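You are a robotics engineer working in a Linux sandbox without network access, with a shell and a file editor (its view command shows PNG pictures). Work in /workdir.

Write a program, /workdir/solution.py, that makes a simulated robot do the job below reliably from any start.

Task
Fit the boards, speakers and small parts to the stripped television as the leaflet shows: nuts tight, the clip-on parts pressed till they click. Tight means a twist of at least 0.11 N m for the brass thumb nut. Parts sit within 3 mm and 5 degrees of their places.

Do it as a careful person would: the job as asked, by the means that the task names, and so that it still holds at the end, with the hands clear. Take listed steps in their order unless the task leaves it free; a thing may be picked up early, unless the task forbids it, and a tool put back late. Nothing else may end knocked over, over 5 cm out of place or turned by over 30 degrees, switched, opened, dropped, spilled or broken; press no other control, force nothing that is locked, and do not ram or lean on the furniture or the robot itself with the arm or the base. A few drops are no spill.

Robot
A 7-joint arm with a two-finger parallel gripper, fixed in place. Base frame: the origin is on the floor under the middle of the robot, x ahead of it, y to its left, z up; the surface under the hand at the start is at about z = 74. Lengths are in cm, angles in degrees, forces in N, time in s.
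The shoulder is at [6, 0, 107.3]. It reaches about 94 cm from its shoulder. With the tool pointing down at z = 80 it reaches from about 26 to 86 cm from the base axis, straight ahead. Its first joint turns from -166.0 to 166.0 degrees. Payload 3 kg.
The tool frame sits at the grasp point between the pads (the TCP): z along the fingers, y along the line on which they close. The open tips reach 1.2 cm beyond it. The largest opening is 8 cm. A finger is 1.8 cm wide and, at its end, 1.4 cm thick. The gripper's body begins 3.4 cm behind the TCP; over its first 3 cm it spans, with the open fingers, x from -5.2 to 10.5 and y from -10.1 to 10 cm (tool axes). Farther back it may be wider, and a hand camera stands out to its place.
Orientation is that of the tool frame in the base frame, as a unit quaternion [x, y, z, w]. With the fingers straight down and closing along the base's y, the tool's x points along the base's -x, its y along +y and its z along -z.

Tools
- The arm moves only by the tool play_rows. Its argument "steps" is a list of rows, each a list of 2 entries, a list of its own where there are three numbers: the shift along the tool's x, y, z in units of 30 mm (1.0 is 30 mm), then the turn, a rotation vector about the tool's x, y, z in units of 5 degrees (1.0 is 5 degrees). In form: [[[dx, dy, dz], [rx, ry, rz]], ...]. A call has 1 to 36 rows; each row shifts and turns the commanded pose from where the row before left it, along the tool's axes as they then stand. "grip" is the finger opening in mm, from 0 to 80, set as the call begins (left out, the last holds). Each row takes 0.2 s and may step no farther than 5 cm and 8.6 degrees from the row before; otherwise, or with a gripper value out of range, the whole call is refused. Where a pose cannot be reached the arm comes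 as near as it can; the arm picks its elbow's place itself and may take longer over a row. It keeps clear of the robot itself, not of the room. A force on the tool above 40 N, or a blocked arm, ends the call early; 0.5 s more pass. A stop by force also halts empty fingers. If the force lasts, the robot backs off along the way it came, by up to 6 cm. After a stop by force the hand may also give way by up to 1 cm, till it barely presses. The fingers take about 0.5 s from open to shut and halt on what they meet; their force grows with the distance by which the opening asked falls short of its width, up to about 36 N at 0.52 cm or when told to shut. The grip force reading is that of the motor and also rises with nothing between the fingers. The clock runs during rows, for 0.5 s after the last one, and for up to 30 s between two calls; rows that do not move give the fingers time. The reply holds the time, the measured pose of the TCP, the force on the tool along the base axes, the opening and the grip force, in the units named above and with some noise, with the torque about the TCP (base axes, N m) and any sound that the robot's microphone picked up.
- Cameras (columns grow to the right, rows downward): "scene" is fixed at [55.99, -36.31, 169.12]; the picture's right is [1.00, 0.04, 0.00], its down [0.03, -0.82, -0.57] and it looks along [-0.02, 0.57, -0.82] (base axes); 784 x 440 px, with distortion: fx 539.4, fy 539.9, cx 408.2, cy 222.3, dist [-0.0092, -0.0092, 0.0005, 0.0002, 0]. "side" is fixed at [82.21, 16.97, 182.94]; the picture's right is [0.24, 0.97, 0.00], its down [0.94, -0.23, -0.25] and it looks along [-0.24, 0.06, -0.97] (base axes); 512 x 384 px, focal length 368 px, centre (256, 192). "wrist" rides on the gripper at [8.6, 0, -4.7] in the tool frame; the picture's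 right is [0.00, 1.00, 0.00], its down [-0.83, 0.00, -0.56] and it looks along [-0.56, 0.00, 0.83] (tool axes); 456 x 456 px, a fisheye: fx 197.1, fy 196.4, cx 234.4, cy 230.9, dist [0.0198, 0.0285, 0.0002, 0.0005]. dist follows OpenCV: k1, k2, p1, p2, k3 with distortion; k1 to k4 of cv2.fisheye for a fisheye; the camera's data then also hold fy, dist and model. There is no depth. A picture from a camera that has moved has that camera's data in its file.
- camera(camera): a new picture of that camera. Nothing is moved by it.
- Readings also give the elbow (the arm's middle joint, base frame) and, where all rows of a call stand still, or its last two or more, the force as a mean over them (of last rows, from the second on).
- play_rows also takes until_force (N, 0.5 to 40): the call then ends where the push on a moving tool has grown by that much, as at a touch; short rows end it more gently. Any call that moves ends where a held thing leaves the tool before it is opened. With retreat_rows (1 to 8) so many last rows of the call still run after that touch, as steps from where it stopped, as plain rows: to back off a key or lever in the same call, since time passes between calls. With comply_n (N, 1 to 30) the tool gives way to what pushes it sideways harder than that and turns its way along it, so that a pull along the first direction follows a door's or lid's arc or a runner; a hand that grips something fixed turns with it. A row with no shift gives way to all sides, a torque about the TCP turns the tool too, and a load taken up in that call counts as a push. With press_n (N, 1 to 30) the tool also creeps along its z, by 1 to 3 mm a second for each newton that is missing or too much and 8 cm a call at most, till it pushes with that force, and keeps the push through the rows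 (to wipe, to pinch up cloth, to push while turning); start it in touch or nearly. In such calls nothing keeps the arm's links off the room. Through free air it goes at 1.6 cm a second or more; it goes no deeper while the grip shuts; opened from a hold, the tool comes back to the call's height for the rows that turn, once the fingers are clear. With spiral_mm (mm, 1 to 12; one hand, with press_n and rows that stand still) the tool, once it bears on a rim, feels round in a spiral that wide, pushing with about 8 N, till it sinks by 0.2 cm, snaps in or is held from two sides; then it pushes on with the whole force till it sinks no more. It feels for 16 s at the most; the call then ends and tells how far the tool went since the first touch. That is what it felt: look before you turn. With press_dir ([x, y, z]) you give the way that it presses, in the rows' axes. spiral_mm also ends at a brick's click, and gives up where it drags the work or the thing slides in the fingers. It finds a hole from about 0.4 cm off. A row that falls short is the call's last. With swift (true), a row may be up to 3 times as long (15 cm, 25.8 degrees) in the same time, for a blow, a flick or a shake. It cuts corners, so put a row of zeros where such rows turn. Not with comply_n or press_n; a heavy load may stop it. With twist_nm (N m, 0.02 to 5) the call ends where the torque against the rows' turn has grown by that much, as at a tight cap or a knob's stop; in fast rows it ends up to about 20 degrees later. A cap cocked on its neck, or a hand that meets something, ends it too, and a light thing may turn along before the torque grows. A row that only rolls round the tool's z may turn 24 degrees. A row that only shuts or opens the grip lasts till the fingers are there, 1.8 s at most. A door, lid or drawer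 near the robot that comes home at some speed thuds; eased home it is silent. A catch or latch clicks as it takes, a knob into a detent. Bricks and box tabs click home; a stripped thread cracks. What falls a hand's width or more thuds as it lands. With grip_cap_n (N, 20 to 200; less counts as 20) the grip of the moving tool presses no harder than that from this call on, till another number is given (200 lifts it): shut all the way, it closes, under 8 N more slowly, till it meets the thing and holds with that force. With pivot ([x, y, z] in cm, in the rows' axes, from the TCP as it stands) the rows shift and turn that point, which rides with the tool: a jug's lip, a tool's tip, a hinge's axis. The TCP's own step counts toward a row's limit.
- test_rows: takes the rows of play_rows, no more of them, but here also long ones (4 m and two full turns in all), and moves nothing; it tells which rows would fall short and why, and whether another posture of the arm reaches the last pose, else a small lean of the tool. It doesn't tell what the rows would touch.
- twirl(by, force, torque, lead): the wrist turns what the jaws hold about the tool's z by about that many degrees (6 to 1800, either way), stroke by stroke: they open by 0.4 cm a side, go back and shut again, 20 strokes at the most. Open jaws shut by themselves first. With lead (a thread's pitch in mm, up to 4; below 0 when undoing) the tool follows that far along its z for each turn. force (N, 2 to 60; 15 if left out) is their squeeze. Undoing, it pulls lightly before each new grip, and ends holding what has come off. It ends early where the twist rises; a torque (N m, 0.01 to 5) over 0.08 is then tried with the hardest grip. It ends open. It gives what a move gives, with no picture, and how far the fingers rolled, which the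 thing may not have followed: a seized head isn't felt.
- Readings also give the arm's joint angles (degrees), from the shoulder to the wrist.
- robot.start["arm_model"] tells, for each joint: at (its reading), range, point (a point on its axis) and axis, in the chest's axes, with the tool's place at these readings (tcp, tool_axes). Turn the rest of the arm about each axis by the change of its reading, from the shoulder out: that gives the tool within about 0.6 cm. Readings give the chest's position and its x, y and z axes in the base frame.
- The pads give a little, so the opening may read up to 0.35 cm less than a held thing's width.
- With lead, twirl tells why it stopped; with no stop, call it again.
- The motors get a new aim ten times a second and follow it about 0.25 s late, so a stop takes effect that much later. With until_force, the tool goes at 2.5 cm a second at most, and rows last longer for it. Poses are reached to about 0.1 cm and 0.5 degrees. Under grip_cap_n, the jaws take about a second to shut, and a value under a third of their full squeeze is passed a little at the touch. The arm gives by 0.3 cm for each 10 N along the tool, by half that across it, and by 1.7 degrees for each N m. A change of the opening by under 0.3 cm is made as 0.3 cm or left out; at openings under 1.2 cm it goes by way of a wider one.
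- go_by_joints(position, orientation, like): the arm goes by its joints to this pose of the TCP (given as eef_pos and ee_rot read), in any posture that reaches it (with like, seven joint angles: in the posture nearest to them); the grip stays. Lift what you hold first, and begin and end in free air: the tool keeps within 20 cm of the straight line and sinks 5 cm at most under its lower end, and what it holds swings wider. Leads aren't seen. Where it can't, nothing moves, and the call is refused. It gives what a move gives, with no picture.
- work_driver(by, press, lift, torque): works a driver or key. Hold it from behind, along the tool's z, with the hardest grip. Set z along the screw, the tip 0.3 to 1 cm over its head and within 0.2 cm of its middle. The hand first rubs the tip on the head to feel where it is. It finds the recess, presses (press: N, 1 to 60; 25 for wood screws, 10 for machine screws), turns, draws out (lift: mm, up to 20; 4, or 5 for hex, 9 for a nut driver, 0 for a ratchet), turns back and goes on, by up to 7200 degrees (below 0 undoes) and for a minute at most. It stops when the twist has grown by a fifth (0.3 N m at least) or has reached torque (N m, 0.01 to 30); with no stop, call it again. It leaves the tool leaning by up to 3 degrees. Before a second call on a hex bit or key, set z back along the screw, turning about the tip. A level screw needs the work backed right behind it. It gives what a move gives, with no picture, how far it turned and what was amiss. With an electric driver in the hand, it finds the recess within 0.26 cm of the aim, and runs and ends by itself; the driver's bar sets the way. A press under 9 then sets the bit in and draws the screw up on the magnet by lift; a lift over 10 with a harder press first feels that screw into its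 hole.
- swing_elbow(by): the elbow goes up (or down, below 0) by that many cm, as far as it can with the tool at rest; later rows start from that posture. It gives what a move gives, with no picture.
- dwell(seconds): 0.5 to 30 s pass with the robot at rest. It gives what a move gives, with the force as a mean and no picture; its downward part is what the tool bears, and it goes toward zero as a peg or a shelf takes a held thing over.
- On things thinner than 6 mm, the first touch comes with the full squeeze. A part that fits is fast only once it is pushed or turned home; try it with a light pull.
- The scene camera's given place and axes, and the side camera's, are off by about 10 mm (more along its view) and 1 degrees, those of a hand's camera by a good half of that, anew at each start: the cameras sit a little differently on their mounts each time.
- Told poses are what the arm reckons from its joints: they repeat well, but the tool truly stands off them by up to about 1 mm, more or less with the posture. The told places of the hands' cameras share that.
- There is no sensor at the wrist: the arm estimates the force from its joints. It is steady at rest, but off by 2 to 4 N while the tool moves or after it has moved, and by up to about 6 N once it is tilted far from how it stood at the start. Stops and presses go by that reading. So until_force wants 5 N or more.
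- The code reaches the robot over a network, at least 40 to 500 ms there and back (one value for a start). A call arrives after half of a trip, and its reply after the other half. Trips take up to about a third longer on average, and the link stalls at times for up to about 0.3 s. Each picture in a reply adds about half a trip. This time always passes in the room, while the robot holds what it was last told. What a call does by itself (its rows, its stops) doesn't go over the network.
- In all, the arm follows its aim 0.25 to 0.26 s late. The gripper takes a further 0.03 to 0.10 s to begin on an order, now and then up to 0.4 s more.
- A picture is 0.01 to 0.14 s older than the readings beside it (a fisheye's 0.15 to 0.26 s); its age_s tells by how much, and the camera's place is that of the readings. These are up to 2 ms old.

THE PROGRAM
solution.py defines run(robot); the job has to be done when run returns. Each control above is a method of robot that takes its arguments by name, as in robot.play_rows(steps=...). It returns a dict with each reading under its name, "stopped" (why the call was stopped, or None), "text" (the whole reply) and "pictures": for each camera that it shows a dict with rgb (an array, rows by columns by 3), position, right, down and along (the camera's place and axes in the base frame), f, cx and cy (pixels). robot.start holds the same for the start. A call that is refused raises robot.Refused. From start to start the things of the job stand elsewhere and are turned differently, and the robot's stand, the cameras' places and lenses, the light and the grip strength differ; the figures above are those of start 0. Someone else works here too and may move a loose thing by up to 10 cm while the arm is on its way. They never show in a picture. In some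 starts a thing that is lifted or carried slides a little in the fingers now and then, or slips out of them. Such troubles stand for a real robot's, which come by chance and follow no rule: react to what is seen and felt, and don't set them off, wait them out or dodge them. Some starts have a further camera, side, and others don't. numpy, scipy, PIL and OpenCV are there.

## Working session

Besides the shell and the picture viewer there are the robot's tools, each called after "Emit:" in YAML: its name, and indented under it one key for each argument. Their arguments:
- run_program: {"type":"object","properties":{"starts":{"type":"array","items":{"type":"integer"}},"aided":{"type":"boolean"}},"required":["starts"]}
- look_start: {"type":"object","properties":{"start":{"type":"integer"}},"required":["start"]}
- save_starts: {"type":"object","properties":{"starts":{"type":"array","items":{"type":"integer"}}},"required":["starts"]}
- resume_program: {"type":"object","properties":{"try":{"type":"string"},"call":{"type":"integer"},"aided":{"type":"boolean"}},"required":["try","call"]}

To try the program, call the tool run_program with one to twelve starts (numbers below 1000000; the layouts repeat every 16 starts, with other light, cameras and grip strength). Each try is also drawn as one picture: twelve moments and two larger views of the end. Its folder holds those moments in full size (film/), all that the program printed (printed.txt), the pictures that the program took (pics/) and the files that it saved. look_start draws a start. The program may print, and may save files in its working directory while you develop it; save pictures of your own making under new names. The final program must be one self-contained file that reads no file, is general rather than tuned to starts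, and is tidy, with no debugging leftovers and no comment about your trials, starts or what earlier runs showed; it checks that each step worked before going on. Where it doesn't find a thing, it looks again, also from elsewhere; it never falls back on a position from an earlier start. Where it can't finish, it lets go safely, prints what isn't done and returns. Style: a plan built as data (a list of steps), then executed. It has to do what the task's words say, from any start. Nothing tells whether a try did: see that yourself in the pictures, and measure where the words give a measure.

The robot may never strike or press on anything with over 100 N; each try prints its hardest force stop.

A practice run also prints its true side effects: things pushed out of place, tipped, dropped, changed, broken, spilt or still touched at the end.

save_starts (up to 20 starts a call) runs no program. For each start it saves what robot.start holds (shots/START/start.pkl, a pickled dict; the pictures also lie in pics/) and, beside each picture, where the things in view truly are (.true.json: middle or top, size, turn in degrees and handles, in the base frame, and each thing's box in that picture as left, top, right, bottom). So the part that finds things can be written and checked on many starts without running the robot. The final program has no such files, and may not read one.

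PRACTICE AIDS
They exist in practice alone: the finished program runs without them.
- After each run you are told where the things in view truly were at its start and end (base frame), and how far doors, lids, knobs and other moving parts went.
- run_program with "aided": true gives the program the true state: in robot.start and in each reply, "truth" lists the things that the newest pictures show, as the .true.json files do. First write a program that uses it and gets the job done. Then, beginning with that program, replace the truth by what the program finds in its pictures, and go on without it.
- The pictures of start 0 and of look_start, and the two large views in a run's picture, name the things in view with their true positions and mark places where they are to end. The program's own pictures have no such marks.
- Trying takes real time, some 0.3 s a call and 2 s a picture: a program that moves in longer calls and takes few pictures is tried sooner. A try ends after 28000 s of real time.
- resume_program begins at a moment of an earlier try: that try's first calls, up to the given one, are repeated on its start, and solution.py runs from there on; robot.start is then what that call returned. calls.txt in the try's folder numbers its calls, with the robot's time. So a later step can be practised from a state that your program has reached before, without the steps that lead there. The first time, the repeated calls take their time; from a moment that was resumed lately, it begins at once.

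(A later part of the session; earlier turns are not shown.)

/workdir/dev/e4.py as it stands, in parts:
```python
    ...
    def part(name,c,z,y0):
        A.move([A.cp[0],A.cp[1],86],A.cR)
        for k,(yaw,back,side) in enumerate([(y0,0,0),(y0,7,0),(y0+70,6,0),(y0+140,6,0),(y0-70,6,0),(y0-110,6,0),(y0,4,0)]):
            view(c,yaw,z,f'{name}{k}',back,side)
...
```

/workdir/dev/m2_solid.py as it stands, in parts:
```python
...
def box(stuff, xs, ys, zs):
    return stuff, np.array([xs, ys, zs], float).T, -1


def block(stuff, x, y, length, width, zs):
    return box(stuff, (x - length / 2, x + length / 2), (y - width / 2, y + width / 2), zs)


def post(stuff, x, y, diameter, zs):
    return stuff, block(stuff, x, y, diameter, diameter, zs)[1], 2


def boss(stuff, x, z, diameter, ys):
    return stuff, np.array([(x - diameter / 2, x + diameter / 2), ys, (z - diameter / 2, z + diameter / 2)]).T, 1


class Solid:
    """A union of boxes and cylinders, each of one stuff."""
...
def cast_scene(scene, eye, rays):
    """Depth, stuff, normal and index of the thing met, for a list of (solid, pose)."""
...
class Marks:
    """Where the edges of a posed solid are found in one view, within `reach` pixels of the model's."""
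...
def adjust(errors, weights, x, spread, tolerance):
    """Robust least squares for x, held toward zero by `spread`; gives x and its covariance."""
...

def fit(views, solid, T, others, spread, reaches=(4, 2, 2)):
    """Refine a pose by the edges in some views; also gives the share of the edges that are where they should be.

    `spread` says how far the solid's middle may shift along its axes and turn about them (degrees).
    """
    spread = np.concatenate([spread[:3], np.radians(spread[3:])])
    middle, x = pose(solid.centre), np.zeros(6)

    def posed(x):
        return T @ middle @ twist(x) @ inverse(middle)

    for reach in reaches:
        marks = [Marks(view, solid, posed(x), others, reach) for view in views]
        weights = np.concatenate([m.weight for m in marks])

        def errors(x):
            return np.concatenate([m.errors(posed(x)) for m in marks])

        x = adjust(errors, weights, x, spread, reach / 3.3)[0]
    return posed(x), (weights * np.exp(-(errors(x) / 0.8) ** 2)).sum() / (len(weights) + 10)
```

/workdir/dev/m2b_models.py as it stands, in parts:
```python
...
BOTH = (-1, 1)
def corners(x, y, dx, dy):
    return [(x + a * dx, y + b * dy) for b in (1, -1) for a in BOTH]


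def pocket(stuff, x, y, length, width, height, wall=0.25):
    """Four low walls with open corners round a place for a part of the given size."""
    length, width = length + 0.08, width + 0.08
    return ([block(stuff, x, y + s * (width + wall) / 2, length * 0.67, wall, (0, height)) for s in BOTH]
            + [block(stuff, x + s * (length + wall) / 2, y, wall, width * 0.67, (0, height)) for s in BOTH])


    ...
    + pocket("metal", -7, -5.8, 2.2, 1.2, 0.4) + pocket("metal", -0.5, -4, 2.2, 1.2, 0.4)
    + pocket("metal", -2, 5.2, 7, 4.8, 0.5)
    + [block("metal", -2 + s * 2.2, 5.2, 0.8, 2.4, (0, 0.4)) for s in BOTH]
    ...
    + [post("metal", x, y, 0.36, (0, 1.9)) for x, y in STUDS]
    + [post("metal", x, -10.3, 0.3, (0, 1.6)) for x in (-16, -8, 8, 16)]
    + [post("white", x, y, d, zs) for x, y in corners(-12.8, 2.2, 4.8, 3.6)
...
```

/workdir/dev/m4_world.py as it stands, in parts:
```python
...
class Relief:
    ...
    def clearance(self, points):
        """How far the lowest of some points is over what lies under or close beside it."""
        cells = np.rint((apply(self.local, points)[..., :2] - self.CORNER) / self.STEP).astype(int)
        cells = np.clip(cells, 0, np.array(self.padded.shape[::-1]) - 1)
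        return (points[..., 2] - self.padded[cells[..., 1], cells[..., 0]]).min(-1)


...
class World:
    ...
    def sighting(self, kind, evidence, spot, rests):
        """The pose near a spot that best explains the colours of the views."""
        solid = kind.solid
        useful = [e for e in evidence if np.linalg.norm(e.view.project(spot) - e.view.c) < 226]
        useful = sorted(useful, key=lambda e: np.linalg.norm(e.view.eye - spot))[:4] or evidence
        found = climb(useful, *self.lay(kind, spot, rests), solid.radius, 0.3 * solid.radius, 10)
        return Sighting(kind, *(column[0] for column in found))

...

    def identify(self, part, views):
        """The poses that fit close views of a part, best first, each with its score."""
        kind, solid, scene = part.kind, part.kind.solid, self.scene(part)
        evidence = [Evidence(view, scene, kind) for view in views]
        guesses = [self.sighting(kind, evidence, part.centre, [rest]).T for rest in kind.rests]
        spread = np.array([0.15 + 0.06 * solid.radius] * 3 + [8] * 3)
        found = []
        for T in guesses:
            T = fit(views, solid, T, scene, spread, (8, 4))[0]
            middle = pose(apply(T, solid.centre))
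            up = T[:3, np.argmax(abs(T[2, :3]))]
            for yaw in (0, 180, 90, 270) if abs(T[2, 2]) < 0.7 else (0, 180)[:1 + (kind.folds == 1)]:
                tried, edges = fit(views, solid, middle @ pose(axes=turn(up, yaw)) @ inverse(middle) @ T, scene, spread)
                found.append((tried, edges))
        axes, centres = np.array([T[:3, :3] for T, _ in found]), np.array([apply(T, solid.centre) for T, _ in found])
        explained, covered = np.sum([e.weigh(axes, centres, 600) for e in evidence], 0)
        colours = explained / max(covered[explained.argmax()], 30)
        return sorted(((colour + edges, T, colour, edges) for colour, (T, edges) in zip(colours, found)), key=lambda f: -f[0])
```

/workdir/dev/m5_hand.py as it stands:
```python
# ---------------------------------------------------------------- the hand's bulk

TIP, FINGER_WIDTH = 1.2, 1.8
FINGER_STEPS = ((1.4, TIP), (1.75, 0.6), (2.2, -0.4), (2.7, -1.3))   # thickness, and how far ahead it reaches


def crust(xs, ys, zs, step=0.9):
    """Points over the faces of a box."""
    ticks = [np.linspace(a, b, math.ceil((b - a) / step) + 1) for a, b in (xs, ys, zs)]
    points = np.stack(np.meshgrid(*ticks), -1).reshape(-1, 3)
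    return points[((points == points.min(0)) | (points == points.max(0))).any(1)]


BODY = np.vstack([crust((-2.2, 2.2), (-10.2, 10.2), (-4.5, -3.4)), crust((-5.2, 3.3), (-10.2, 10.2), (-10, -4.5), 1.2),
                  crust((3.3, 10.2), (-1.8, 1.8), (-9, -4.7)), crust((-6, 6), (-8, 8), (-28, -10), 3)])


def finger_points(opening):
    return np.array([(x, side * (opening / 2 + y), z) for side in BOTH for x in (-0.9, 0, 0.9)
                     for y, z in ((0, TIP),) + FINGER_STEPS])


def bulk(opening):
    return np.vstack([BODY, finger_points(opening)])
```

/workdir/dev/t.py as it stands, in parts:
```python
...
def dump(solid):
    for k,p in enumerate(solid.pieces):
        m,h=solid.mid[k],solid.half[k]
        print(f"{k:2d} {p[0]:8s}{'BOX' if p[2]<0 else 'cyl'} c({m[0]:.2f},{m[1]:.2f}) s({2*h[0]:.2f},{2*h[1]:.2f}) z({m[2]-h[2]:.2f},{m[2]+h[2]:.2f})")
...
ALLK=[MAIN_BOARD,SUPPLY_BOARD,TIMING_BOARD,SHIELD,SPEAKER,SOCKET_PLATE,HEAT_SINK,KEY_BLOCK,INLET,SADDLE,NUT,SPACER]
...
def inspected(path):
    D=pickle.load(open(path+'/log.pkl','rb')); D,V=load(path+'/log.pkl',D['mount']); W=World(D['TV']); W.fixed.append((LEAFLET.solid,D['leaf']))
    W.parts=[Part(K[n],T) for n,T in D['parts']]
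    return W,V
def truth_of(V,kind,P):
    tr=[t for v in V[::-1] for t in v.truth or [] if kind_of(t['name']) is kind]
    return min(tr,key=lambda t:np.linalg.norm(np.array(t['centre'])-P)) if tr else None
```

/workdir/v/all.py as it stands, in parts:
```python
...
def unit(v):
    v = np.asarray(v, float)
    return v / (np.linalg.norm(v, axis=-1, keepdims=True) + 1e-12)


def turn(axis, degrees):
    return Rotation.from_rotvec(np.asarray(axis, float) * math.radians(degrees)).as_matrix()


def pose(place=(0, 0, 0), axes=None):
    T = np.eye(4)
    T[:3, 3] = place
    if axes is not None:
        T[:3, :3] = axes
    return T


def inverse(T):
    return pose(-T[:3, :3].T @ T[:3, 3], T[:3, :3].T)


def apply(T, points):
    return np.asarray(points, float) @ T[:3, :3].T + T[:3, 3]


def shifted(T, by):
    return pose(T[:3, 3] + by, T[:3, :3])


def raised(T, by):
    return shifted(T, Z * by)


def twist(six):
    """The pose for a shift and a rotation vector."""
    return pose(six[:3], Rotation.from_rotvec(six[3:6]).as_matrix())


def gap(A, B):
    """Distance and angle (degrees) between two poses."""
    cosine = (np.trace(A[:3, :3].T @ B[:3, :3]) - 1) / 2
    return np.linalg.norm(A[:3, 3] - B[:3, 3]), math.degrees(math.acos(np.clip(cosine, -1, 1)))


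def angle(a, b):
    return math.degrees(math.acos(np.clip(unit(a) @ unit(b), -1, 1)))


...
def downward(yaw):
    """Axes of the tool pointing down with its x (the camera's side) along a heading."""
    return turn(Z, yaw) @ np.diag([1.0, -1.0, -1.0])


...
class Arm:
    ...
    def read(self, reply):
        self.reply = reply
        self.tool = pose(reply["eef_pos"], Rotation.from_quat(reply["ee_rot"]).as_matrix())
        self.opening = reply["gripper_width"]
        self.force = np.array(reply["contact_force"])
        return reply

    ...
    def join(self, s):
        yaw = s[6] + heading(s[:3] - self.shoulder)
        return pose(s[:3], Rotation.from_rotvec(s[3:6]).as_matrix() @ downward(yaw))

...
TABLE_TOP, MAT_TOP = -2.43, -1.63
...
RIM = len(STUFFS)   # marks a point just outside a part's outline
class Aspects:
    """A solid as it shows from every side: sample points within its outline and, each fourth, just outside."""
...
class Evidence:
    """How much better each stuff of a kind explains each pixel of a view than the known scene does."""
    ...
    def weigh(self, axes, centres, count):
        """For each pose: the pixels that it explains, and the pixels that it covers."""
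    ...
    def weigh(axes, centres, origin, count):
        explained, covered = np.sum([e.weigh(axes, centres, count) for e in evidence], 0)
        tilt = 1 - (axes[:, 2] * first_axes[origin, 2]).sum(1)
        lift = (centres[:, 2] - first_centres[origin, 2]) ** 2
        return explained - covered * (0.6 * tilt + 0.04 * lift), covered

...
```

View /workdir/v/a.png

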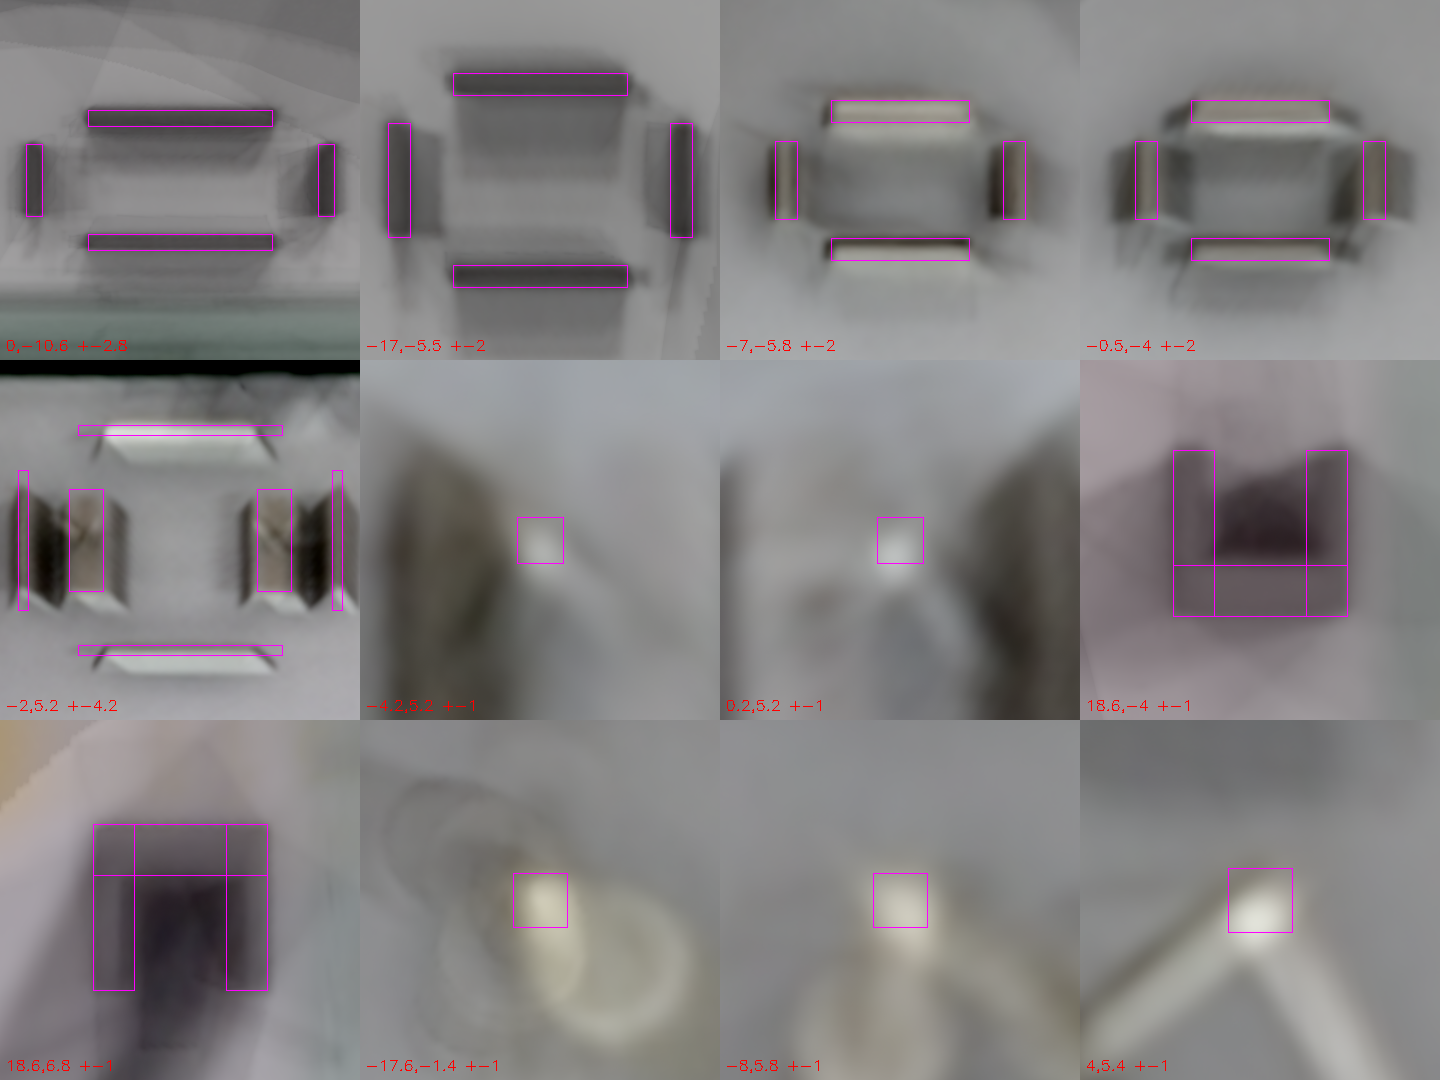

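```bash
cd /workdir; export OMP_NUM_THREADS=1 OPENBLAS_NUM_THREADS=1; python - <<'E'
s=open('dev/m2b_models.py').read()
s=s.replace('''def pocket(stuff, x, y, length, width, height, wall=0.25):
    """Four low walls with open corners round a place for a part of the given size."""
    length, width = length + 0.08, width + 0.08
    return ([block(stuff, x, y + s * (width + wall) / 2, length * 0.67, wall, (0, height)) for s in BOTH]
            + [block(stuff, x + s * (length + wall) / 2, y, wall, width * 0.67, (0, height)) for s in BOTH])
''','''def pocket(stuff, x, y, length, width, height, walled=0.67, wall=0.25):
    """Four low walls with open corners round a place for a part of the given size."""
    length, width = length + 0.08, width + 0.08
    return ([block(stuff, x, y + s * (width + wall) / 2, length * walled, wall, (0, height)) for s in BOTH]
            + [block(stuff, x + s * (length + wall) / 2, y, wall, width * walled, (0, height)) for s in BOTH])
''')
s=s.replace('pocket("metal", -2, 5.2, 7, 4.8, 0.5)','pocket("metal", -2, 5.2, 7, 4.8, 0.5, walled=0.52)')
s=s.replace('''[post("metal", x, -10.3, 0.3, (0, 1.6)) for x in (-16, -8, 8, 16)]''','''[post("metal", 12 * a + 3.85 * b, -10.4, 0.36, (0, 1.65)) for a in BOTH for b in BOTH]''')
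open('dev/m2b_models.py','w').write(s)

s=open('dev/m5_hand.py').read()
s=s.replace("crust((3.3, 10.2), (-1.8, 1.8), (-9, -4.7))","crust((3.3, 9.9), (-1.8, 1.8), (-9, -5.1))")
open('dev/m5_hand.py','w').write(s)
E
cat > dev/m3c_parts.py <<'E'
# ---------------------------------------------------------------- the parts

UPRIGHT, FLIPPED, ON_END = np.eye(3), turn(X, 180), turn(Y, 90)
ON_FRONT, ON_BACK = turn(X, 90), turn(X, -90)


class Pinch:
    """A box within a part whose two faces across one axis the pads can take; a higher cost makes it a later choice."""

    def __init__(self, axis, xs, ys, zs, cost=0):
        ends = np.array([xs, ys, zs], float)
        self.axis, self.mid, self.cost = np.array(axis), ends.mean(1), cost
        size = ends[:, 1] - ends[:, 0]
        self.width = size @ self.axis
        first, second = np.diag(size)[self.axis == 0]
        ticks = np.linspace(-0.47, 0.47, 16)
        self.face = (ticks[:, None, None] * first + ticks[None, :, None] * second).reshape(-1, 3)
        self.area = size.prod() / self.width


def pinches(axes, xs, ys, zs, cost=0):
    return [Pinch(axis, xs, ys, zs, cost + 0.1 * k) for k, axis in enumerate(axes)]


class Kind:
    """A sort of part, in a frame under its middle that stands as the chassis's does once it is fitted.

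    `rests` are the ways it can lie; it looks the same after each 1/`folds` of a turn (0: any turn).
    """

    def __init__(self, name, pieces, rests, folds, pinches=()):
        self.name, self.solid, self.rests, self.folds, self.pinches = name, Solid(pieces), rests, folds, pinches

    @functools.cached_property
    def aspects(self):
        return Aspects(self.solid)

    @functools.cached_property
    def skin(self):
        """Points all over its surface."""
        inner = self.aspects.stuff[:, :3] < RIM
        return self.aspects.points[:, :3][inner] + self.solid.centre

    def twins(self, T):
        """The poses in which it looks the same as in T."""
        if not self.folds:
            level = np.cross(T[:3, 2], Z) if abs(T[2, 2]) < 0.9 else np.cross(T[:3, 2], X)
            T = pose(T[:3, 3], np.array([np.cross(unit(level), T[:3, 2]), unit(level), T[:3, 2]]).T)
        count = self.folds or (24 if abs(T[2, 2]) > 0.9 else 1)
        poses = [T @ pose(axes=turn(Z, 360 * k / count)) for k in range(count)]
        if FLIPPED is not self.rests[-1] and not self.folds:
            poses += [P @ pose(2 * self.solid.centre, FLIPPED) for P in poses]
            poses = [P for P in poses if P[2, 2] > -0.5]
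        return poses

    def apart(self, A, B):
        """Distance between the middles and angle (degrees) of two poses, as far as they differ for this kind."""
        distance = np.linalg.norm(apply(A, self.solid.centre) - apply(B, self.solid.centre))
        return distance, min(gap(T, B)[1] if self.folds else angle(T[:3, 2], B[:3, 2]) for T in self.twins(A))


def dot(stuff, x, y, diameter, z):
    return post(stuff, x, y, diameter, (z - 0.02, z + 0.004))


def holes(places, z, diameter=0.37):
    return [dot("hole", x, y, diameter, z) for x, y in places]


SPACER = Kind(
    "nylon spacer", [post("white", 0, 0, 1.2, (0, 1.2)), post("hole", 0, 0, 0.42, (-0.004, 1.204))],
    [UPRIGHT, ON_FRONT], 0, pinches([Y], (-0.2, 0.2), (-0.6, 0.6), (0, 1.2)))
NUT = Kind(
    "thumb nut",
    [post("brass", 0, 0, 1.62, (0.4, 1.4)), post("brass", 0, 0, 1.1, (0, 0.4)), post("hole", 0, 0, 0.42, (-0.004, 1.404))],
    [UPRIGHT, ON_FRONT, FLIPPED], 0, pinches([Y], (-0.2, 0.2), (-0.81, 0.81), (0.4, 1.4)))
MAIN_BOARD = Kind(
    "main board",
    [block("green", 0, 0, 14, 10, (0, 0.16)), block("charcoal", -0.8, 0.8, 1.9, 1.9, (0.16, 0.27)),
     block("metal", 3.8, 0, 2.2, 2.6, (0.16, 1.1)), post("unknown", 3.8, 0, 0.88, (1.1, 1.86)),
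     block("charcoal", 0, -3, 4.56, 1.26, (0.16, 1.1))]
    + [post("unknown", x, -3, 0.8, (1.1, 1.86)) for x in (-1.5, 0, 1.5)]
    + [block("metal", 6.4, 2 * s, 1.2, 1.5, (0.16, 0.68)) for s in BOTH]
    + [post("white", -0.8 + 1.7 * s, 0.8, 0.26, (0.16, 0.87)) for s in BOTH] + holes(corners(0, 0, 6, 4), 0.16),
    [UPRIGHT], 1,
    pinches([Y], (-2.28, 2.28), (-3.63, -2.37), (0.16, 1.1)) + pinches([X], (2.7, 4.9), (-1.3, 1.3), (0.16, 1.1), 0.2)
    + pinches([Y], (2.7, 4.9), (-1.3, 1.3), (0.16, 1.1), 0.7) + pinches([X], (-2.28, 2.28), (-3.63, -2.37), (0.16, 1.1), 1))
SUPPLY_BOARD = Kind(
    "supply board",
    [block("tan", 0, 0, 11.2, 8.8, (0, 0.16)), block("charcoal", 0, 0, 3.16, 1.38, (0.16, 2.5)),
     block("yellow", 0, 0, 2.04, 2.66, (0.63, 2.35)), post("charcoal", -3.3, 0.8, 1.7, (0.16, 2.38)),
     dot("metal", -3.3, 0.8, 1.35, 2.38), block("yellow", -2.8, -2.2, 1.74, 0.76, (0.16, 1.4)),
     block("unknown", 0, 3.4, 4.2, 0.7, (0.16, 1.5))]
    + [post("unknown", x, y, 0.72, (0.16, 1.36)) for x, y in ((3.4, 1.4), (3.4, -0.2), (2.2, -2.8))]
    + holes(corners(0, 0, 4.8, 3.6), 0.16),
    [UPRIGHT], 1,
    pinches([Y], (-1.02, 1.02), (-1.33, 1.33), (0.63, 2.35)) + pinches([Y], (-3.5, -3.1), (-0.05, 1.65), (0.3, 2.38), 1.5))
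TIMING_BOARD = Kind(
    "timing board",
    [block("blue", 0, 0, 5.6, 3.4, (0, 0.16)), block("white", 0, 0.6, 3, 0.9, (0.16, 1.06)),
     block("grey", 0, 0.6, 2.58, 0.24, (1.04, 1.064)), block("charcoal", 0, -0.8, 1, 0.8, (0.16, 0.23))]
    + holes([(-2.2, 0), (2.2, 0)], 0.16, 0.32),
    [UPRIGHT], 1, pinches([Y, X], (-1.5, 1.5), (0.15, 1.05), (0.16, 1.06)))
SHIELD = Kind(
    "tin shield",
    [block("metal", 0, 0, 7, 4.8, (0, 1.98))]
    + holes(itertools.product(np.linspace(-2.4, 2.4, 7), np.linspace(-1.2, 1.2, 4)), 1.98, 0.25),
    [UPRIGHT], 2, pinches([Y, X], (-3.5, 3.5), (-2.4, 2.4), (0, 1.98)))
HEAT_SINK = Kind(
    "heat sink", [block("black", 0, 0, 4.2, 2.6, (0, 0.2)), block("black", 0, 0, 2.4, 2.6, (0.2, 1.6))],
    [UPRIGHT, ON_FRONT, FLIPPED], 2, pinches([Y, X], (-1.2, 1.2), (-1.3, 1.3), (0.2, 1.6)))
SPEAKER = Kind(
    "speaker",
    [box("charcoal", (-4.68, 4.68), (-1.2, -1), (0, 2.38)), box("charcoal", (-2.98, 2.98), (-1, 0.98), (0, 2.38)),
     boss("metal", 0, 1.2, 2, (0.98, 1.38))]
    + [piece for x in (-3.85, 3.85) for piece in (post("charcoal", x, 0, 1.68, (0, 1.5)), post("grey", x, 0, 1.1, (1.5, 1.59)))]
    + holes([(-3.85, 0), (3.85, 0)], 1.59, 0.4),
    [UPRIGHT, ON_FRONT, ON_BACK, FLIPPED], 1,
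    pinches([Y], (-0.8, 0.8), (-1.2, 1.38), (0.4, 2)) + pinches([Z, X], (-2.98, 2.98), (-1, 0.98), (0, 2.38), 0.2))
INLET = Kind(
    "mains inlet", [block("white", 0, 0, 2.76, 1.74, (0.02, 2.18))] + holes([(-0.43, 0), (0.43, 0)], 2.18, 0.95),
    [UPRIGHT, ON_FRONT, ON_END, FLIPPED], 2, pinches([Y, X, Z], (-1.38, 1.38), (-0.87, 0.87), (0, 2.18)))
SADDLE = Kind(
    "cable saddle",
    [block("yellow", 0, 0, 2.18, 1.16, (0, 0.7)), block("yellow", 0, 0, 2.18, 0.8, (1.7, 1.9))]
    + [block("yellow", 0.99 * s, 0, 0.2, 0.8, (0.7, 1.7)) for s in BOTH],
    [UPRIGHT, ON_FRONT, ON_END, FLIPPED], 2,
    pinches([X, Z], (-1.09, 1.09), (-0.4, 0.4), (0, 1.9)) + pinches([Y], (-1.09, 1.09), (-0.58, 0.58), (0, 0.7), 0.5))
KEY_BLOCK = Kind(
    "key block",
    [block("red", 0, 0, 4.14, 1.52, (0, 1.8))] + [post("white", 0.7 * k, 0, 0.45, (1.8, 1.93)) for k in range(-2, 3)],
    [UPRIGHT, ON_FRONT, ON_END, FLIPPED], 2, pinches([Y, X], (-2.07, 2.07), (-0.76, 0.76), (0, 1.8)))
SOCKET_PLATE = Kind(
    "socket plate", [block("charcoal", 0, 0, 0.4, 11, (0, 3.4))],
    [UPRIGHT], 2, pinches([X], (-0.2, 0.2), (-5.5, 5.5), (0, 3.4)))
LEAFLET = Kind("leaflet", [block("paper", 0, 0, 41.8, 30.6, (-0.2, 0))], [turn(X, 60.3)], 1)
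E
cat >> dev/m5_hand.py <<'E'


# ---------------------------------------------------------------- choosing a grip

LEANS = (0, 12, -12, 22, -22, 33, -33, 41, 50)   # degrees about the closing line; above 0 the camera's side is up
ROOMS = ((0.6, 0.3, 0), (0.4, 0.2, 0.15), (0.25, 0.1, 0.5))   # gap beside each pad, clearance, and the cost of so little


class Grip:
    """A way to hold a part: the tool's pose in the part's frame, and the opening to come and go with."""

    def __init__(self, pinch, G, opening, cost):
        self.pinch, self.G, self.opening, self.cost = pinch, G, opening, cost


def settle_fingers(pinch, axes, scene):
    """The best grip with given axes of the tool that keeps the fingers off a scene, all in the part's frame."""
    T = pose(pinch.mid, axes)
    xs, ys = np.arange(-3, 3.01, 0.1), np.arange(0.06, 3.7, 0.1)
    grid = np.stack(np.meshgrid(xs, np.concatenate([ys, -ys]), [0]), -1)[:, :, 0]
    grid[..., 1] += np.sign(grid[..., 1]) * pinch.width / 2
    eye = apply(T, -1e4 * Z)
    depth = cast_scene(scene, eye, unit(apply(T, grid) - eye).reshape(-1, 3))[0]
    depth = depth.reshape(2, len(ys), len(xs)).min(0) - 1e4
    across, _, ahead = (pinch.face @ axes).T
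    best = None
    for spare, clear, price in ROOMS:
        spare = min(spare, (8 - pinch.width) / 2)
        fronts = np.max([np.where(ys < thick + spare + clear, reach, -9) for thick, reach in FINGER_STEPS], 0)
        free = np.minimum(depth - fronts[:, None], 9).min(0)
        half = round((FINGER_WIDTH / 2 + clear) / 0.1)
        deepest = np.lib.stride_tricks.sliding_window_view(free, 2 * half + 1).min(1) - clear / 2 - 0.07
        x = xs[half:-half, None] + np.zeros(8)
        z = np.minimum(deepest[:, None], ahead.min() + 0.9) - np.arange(8) * 0.15
        on_pad = (abs(across - x[..., None]) < FINGER_WIDTH / 2) & (abs(ahead - z[..., None] - 0.3) < 0.9)
        share = on_pad.mean(-1) * pinch.area / min(pinch.area, 1.5)
        cost = 2 * (1 - np.minimum(share, 0.8)) ** 2 - 0.1 * share + 0.15 * abs(x) + 0.03 * z + price + pinch.cost
        at = np.unravel_index(cost.argmin(), cost.shape)
        if share[at] > 0.2 and (best is None or cost[at] < best.cost):
            best = Grip(pinch, T @ pose((x[at], 0, z[at])), pinch.width + 2 * spare, cost[at])
    return best


def approaches(part):
    """Each way to come at a part from above: its pose, the pinch, the tool's axes in its frame, and the lean."""
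    for T in part.kind.twins(part.T):
        for pinch, side in itertools.product(part.kind.pinches, BOTH):
            closing = side * pinch.axis
            if abs(T[2, :3] @ closing) < 0.6 and (side > 0 or part.kind.folds or abs(T[2, 2]) < 0.9):
                down = -T[2, :3] * (pinch.axis == 0)
                down = np.sign(down) * (abs(down) == abs(down).max())
                for lean in LEANS:
                    yield T, pinch, np.array([np.cross(closing, down), closing, down]).T @ turn(Y, lean), lean


def lean_of(axes):
    return math.degrees(math.atan2(axes[2, 0], -axes[2, 2]))


class Planner:
    """Chooses how to take a part and where it goes, within the arm's reach and clear of everything."""

    def __init__(self, world, linkage, part):
        self.world, self.linkage, self.part = world, linkage, part
        self.scene, self.relief = world.scene(part), world.relief(part)

    def strain(self, T):
        """The cost of bringing the tool to a pose along its z, and of lifting it from there."""
        if self.relief.clearance(apply(T, BODY)) < 0.3:
            return math.inf
        return max(self.linkage.strain(P) for P in (T, T @ pose(-3 * Z), raised(T, 3)))

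    def best(self, options):
        """The cheapest of (cost, pose, pinch, axes, goal, scene round the goal) whose fingers have room."""
        found, lowest = None, math.inf
        for cost, T, pinch, axes, goal, round_goal in sorted(options, key=lambda option: option[0] + option[2].cost):
            if cost + pinch.cost > lowest:
                break
            rough = T @ pose(pinch.mid, axes) @ pose(-Z)
            if self.linkage.strain(rough) > 3:
                continue
            scene = [(self.part.kind.solid, pose())] + [(solid, inverse(T) @ P) for solid, P in self.scene]
            grip = settle_fingers(pinch, axes, scene + [(solid, inverse(goal) @ P) for solid, P in round_goal])
            if grip and cost + grip.cost < lowest:
                cost += grip.cost + self.strain(T @ grip.G) + (self.strain(goal @ grip.G) if round_goal is self.scene else 0)
                if cost < lowest:
                    found, lowest = (T, grip, goal), cost
        return found, lowest

    def to_seat(self, seat, steepest):
        """A pose of the part, a grip and a goal that take it to its seat in one go, with their cost."""
        kind, options = self.part.kind, []
        for T, pinch, axes, lean in approaches(self.part):
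            slant = angle(axes[:, 2], -Z)
            for goal in kind.twins(seat) if slant <= steepest else ():
                turned = gap(T, goal)[1]
                if kind.folds or turned % 60 < 16:
                    options.append((slant / 12 + turned / 600, T, pinch, axes, goal, self.scene))
        return self.best(options)

    def to_bench(self):
        """A pose of the part, a grip, and the part's axes when it is set down again, upright or as nearly so as may be."""
        options = []
        for T, pinch, axes, lean in approaches(self.part):
            for quarter in (0, 90, -90):
                wanted = lean + quarter
                reached = np.clip(wanted, min(LEANS), max(LEANS))
                rest = downward(0) @ turn(Y, wanted) @ axes.T
                if abs(wanted - reached) < 16 and any(np.allclose(rest[2], r[2] * (s, s, 1), atol=0.1)
                                                      for r in self.part.kind.rests for s in BOTH):
                    goal = downward(0) @ turn(Y, reached) @ axes.T
                    goal = pose(-Z * (self.part.kind.skin @ goal[2]).min(), goal)
                    cost = 4 * (1 - rest[2, 2]) + abs(wanted - reached) / 12 + (abs(lean) + abs(reached)) / 200
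                    options.append((cost + (quarter == 0) * (rest[2, 2] < 0.5), T, pinch, axes, goal, [(FLOOR, pose())]))
        return self.best(options)

    def free_place(self, lying, G, near):
        """A pose like `lying` on an open piece of the mat, which the tool at G in the part's frame reaches."""
        relief, kind, mat = self.relief, self.part.kind, self.world.fixed[0][1][2, 3] + MAT_TOP
        room = distance_transform_edt(abs(relief.heights - mat) < 0.1)[::6, ::6] * relief.STEP
        spots = relief.grid[::6, ::6] * (1, 1, 0) + mat * Z
        out = np.linalg.norm((spots - self.linkage.shoulder)[..., :2], axis=-1)
        costs = (np.linalg.norm(spots - near, axis=-1) / 25 + abs(out - 52) / 12
                 + np.maximum(kind.solid.radius + 3 - room, 0))
        open_enough = room > kind.solid.radius + 1
        found, lowest = None, math.inf
        for cost, spot in sorted(zip(costs[open_enough], spots[open_enough]), key=lambda pair: pair[0])[:80]:
            for yaw in range(0, 360, 20) if cost < lowest else ():
                T = pose(spot, turn(Z, yaw)) @ shifted(lying, -apply(lying, kind.solid.centre) * (1, 1, 0))
                if relief.clearance(apply(T @ G, finger_points(4))) > 0.05:
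                    total = cost + self.strain(T @ G) + self.awkwardness(T)
                    if total < lowest:
                        found, lowest = T, total
        return found

    def awkwardness(self, T):
        """A part that is not yet upright is best left with its top toward the side or away from the robot."""
        outward = unit((T[:3, 3] - self.linkage.shoulder) * (1, 1, 0))
        return 1 - T[:3, 2] @ outward if abs(T[2, 2]) < 0.5 else 0


FLOOR = Solid([block("mat", 0, 0, 40, 40, (-1, 0))])
E
python - <<'E'
s=open('/workdir/dev/m4_world.py').read()
a=s.index('    def identify(self')
s=s[:a]+'''    def identify(self, part, views):
        """The pose that best fits some views of a part, its score, and by how much that beats any other pose."""
        kind, solid, scene = part.kind, part.kind.solid, self.scene(part)
        evidence = [Evidence(view, scene, kind) for view in views]
        spread = np.array([0.15 + 0.06 * solid.radius] * 3 + [8] * 3)
        fits = []
        for rest in kind.rests:
            T = fit(views, solid, self.sighting(kind, evidence, part.centre, [rest]).T, scene, spread, (8, 4)).T
            middle, up = pose(apply(T, solid.centre)), T[:3, np.argmax(abs(T[2, :3]))]
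            for yaw in (0, 180, 90, 270) if abs(T[2, 2]) < 0.7 else (0, 180)[:1 + (kind.folds == 1)]:
                fits.append(fit(views, solid, middle @ pose(axes=turn(up, yaw)) @ inverse(middle) @ T, scene, spread))
        poses = np.array([f.T for f in fits])
        centres = poses[:, :3, :3] @ solid.centre + poses[:, :3, 3]
        explained, covered = np.sum([e.weigh(poses[:, :3, :3], centres, 600) for e in evidence], 0)
        found, sought = np.array([(f.found, f.sought) for f in fits]).T
        lead = explained.argmax()
        scores = explained / max(covered[lead], 30) + (found - 0.15 * sought) / sought[lead] + 0.15
        best = scores.argmax()
        rivals = [score for score, T in zip(scores, poses) if kind.apart(T, poses[best])[1] > 25]
        return fits[best], scores[best], scores[best] - max(rivals, default=0)
'''
open('/workdir/dev/m4_world.py','w').write(s)
s=open('/workdir/dev/m2_solid.py').read()
a=s.index('def fit(views')
s=s[:a]+'''class Fit:
    """A pose fitted to edges, with how many edge points were sought and how many were found in their places."""

    def __init__(self, T, found, sought):
        self.T, self.found, self.sought, self.share = T, found, sought + 10, found / (sought + 10)


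def fit(views, solid, T, others, spread, reaches=(4, 2, 2), about=None):
    """Refine a pose by the edges in some views.

    `spread` says how far it may shift along and turn about (degrees) the axes of `about`, by default its middle.
    """
    spread = np.concatenate([spread[:3], np.radians(spread[3:])])
    about, x = T @ pose(solid.centre) if about is None else about, np.zeros(6)

    def posed(x):
        return about @ twist(x) @ inverse(about) @ T

    def errors(x):
        return np.concatenate([m.errors(posed(x)) for m in marks])

    for reach in reaches:
        marks = [Marks(view, solid, posed(x), others, reach) for view in views]
        weights = np.concatenate([m.weight for m in marks])
        x = adjust(errors, weights, x, spread, reach / 3.3)[0]
    return Fit(posed(x), weights @ np.exp(-(errors(x) / 0.8) ** 2), len(weights))
'''
open('/workdir/dev/m2_solid.py','w').write(s)
E
cat > dev/c_id.py <<'E'
exec(open('/workdir/dev/t.py').read())
from multiprocessing import Pool
for k in ALLK: k.aspects
def one(path):
    W,V=inspected(path); out=[]; R=[]
    for i,p in enumerate(W.parts):
        U=[v for v in V if v.tag==i]
        if not U: continue
        f,sc,mg=W.identify(p,U); T=f.T; c=apply(T,p.kind.solid.centre); tilt=angle(T[:3,2],Z)
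        t=truth_of(V,p.kind,c); bad=t and np.linalg.norm(c-t['centre'])<2 and (np.linalg.norm(c-t['centre'])>.3 or min(abs(tilt-t['tilt']),abs(180-tilt-t['tilt']) if p.kind is SPACER else 99)>4)
        out.append((p.kind.name,f"{sc:.2f}/{f.share:.2f}/{mg:.2f}"+(f"t{tilt:.0f}" if tilt>4 else '')+('BAD' if bad else '')+(f'[{path[-2:]}]' if f.share<.25 or mg<.05 else '')))
        if f.share>.25: R.append((i,T)); p.T=T
    pickle.dump(R,open(path+'/ident.pkl','wb')); return out
if __name__=='__main__':
    with Pool(2) as p: R=sum(p.map(one,sorted(glob.glob('runs/013_*')),1),[])
    for k in ALLK: print(k.name,' '.join(sorted(l for n,l in R if n==k.name)))
E
python dev/c_id.py
```

```text
main board 1.06/0.40/0.44t8 1.13/0.43/0.42t10 1.13/0.43/0.47t8 1.16/0.45/0.43t8 1.19/0.48/0.49t8 1.21/0.44/0.46t9
supply board 1.03/0.46/0.31t8 1.06/0.50/0.29 1.11/0.55/0.34 1.11/0.60/0.28 1.14/0.56/0.31t7 1.15/0.61/0.33
timing board 1.12/0.52/0.75 1.16/0.54/0.69 1.21/0.55/0.69 1.26/0.58/0.72 1.26/0.63/0.72 1.27/0.59/0.75
tin shield 1.23/0.49/1.23 1.24/0.45/1.24 1.25/0.42/1.25 1.33/0.49/1.33 1.34/0.49/1.34 1.40/0.50/1.40
speaker 1.19/0.54/0.18t90 1.21/0.48/0.26 1.27/0.52/0.21t90 1.30/0.57/0.27 1.32/0.51/0.22 1.37/0.57/0.28 1.37/0.58/0.27 1.41/0.58/0.35 1.43/0.64/0.26 1.49/0.63/0.32 1.50/0.68/0.34 1.54/0.67/0.21t29
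socket plate -0.28/0.12/-0.28t12[13] 1.23/0.57/1.23 1.27/0.62/1.27 1.28/0.64/1.28 1.37/0.68/1.37 1.43/0.77/1.43
heat sink -0.22/0.11/0.09t12BAD[24] 1.23/0.55/0.64 1.24/0.62/0.65 1.36/0.61/0.52 1.38/0.68/0.53t21 1.39/0.62/0.63
key block 1.08/0.53/0.18t15 1.18/0.59/0.23t15 1.21/0.58/0.18 1.22/0.54/0.22 1.33/0.59/0.18 1.33/0.67/0.23
mains inlet 1.27/0.60/0.10t91 1.28/0.57/0.12t91 1.32/0.65/0.05t90 1.37/0.65/0.12t90 1.45/0.67/0.11t91 1.52/0.72/0.13t90
cable saddle 0.11/0.00/0.02t93[10] 0.96/0.45/0.40t99 1.01/0.46/0.42t101 1.03/0.47/0.44t99 1.07/0.56/0.40t90 1.10/0.53/0.48t91 1.13/0.55/0.54t90 1.13/0.59/0.51t91 1.21/0.63/0.47t91 1.21/0.67/0.53t91 1.22/0.64/0.43t90 1.32/0.68/0.66t91
thumb nut 0.27/0.13/0.01t24[10] 0.53/0.34/0.13t178 0.84/0.33/0.19t92 0.85/0.38/0.29 0.87/0.44/0.26 0.88/0.39/0.23 0.88/0.41/0.30 0.91/0.38/0.23 0.91/0.41/0.24 0.91/0.43/0.22 0.92/0.39/0.15t91 0.92/0.41/0.32 0.92/0.44/0.31 0.93/0.39/0.22t90 0.93/0.46/0.28 0.93/0.48/0.29 0.94/0.41/0.32 0.95/0.44/0.26 0.96/0.44/0.31 0.98/0.49/0.26 0.99/0.42/0.32 0.99/0.44/0.35 0.99/0.48/0.27 1.09/0.49/0.32
nylon spacer 0.00/0.00/0.00t6[t7] 0.93/0.41/0.31 1.01/0.50/0.39t88 1.11/0.47/0.27 1.12/0.62/0.60 1.15/0.57/0.42 1.17/0.58/0.42 1.18/0.50/0.44 1.18/0.55/0.50 1.18/0.66/0.51 1.20/0.59/0.38t88 1.21/0.58/0.45 1.21/0.64/0.61 1.28/0.60/0.49 1.31/0.66/0.52t90 1.31/0.66/0.65 1.35/0.59/0.39 1.35/0.63/0.54 1.35/0.65/0.57 1.36/0.65/0.55t91 1.38/0.66/0.47 1.41/0.70/0.52 1.47/0.67/0.58 1.54/0.72/0.58
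```

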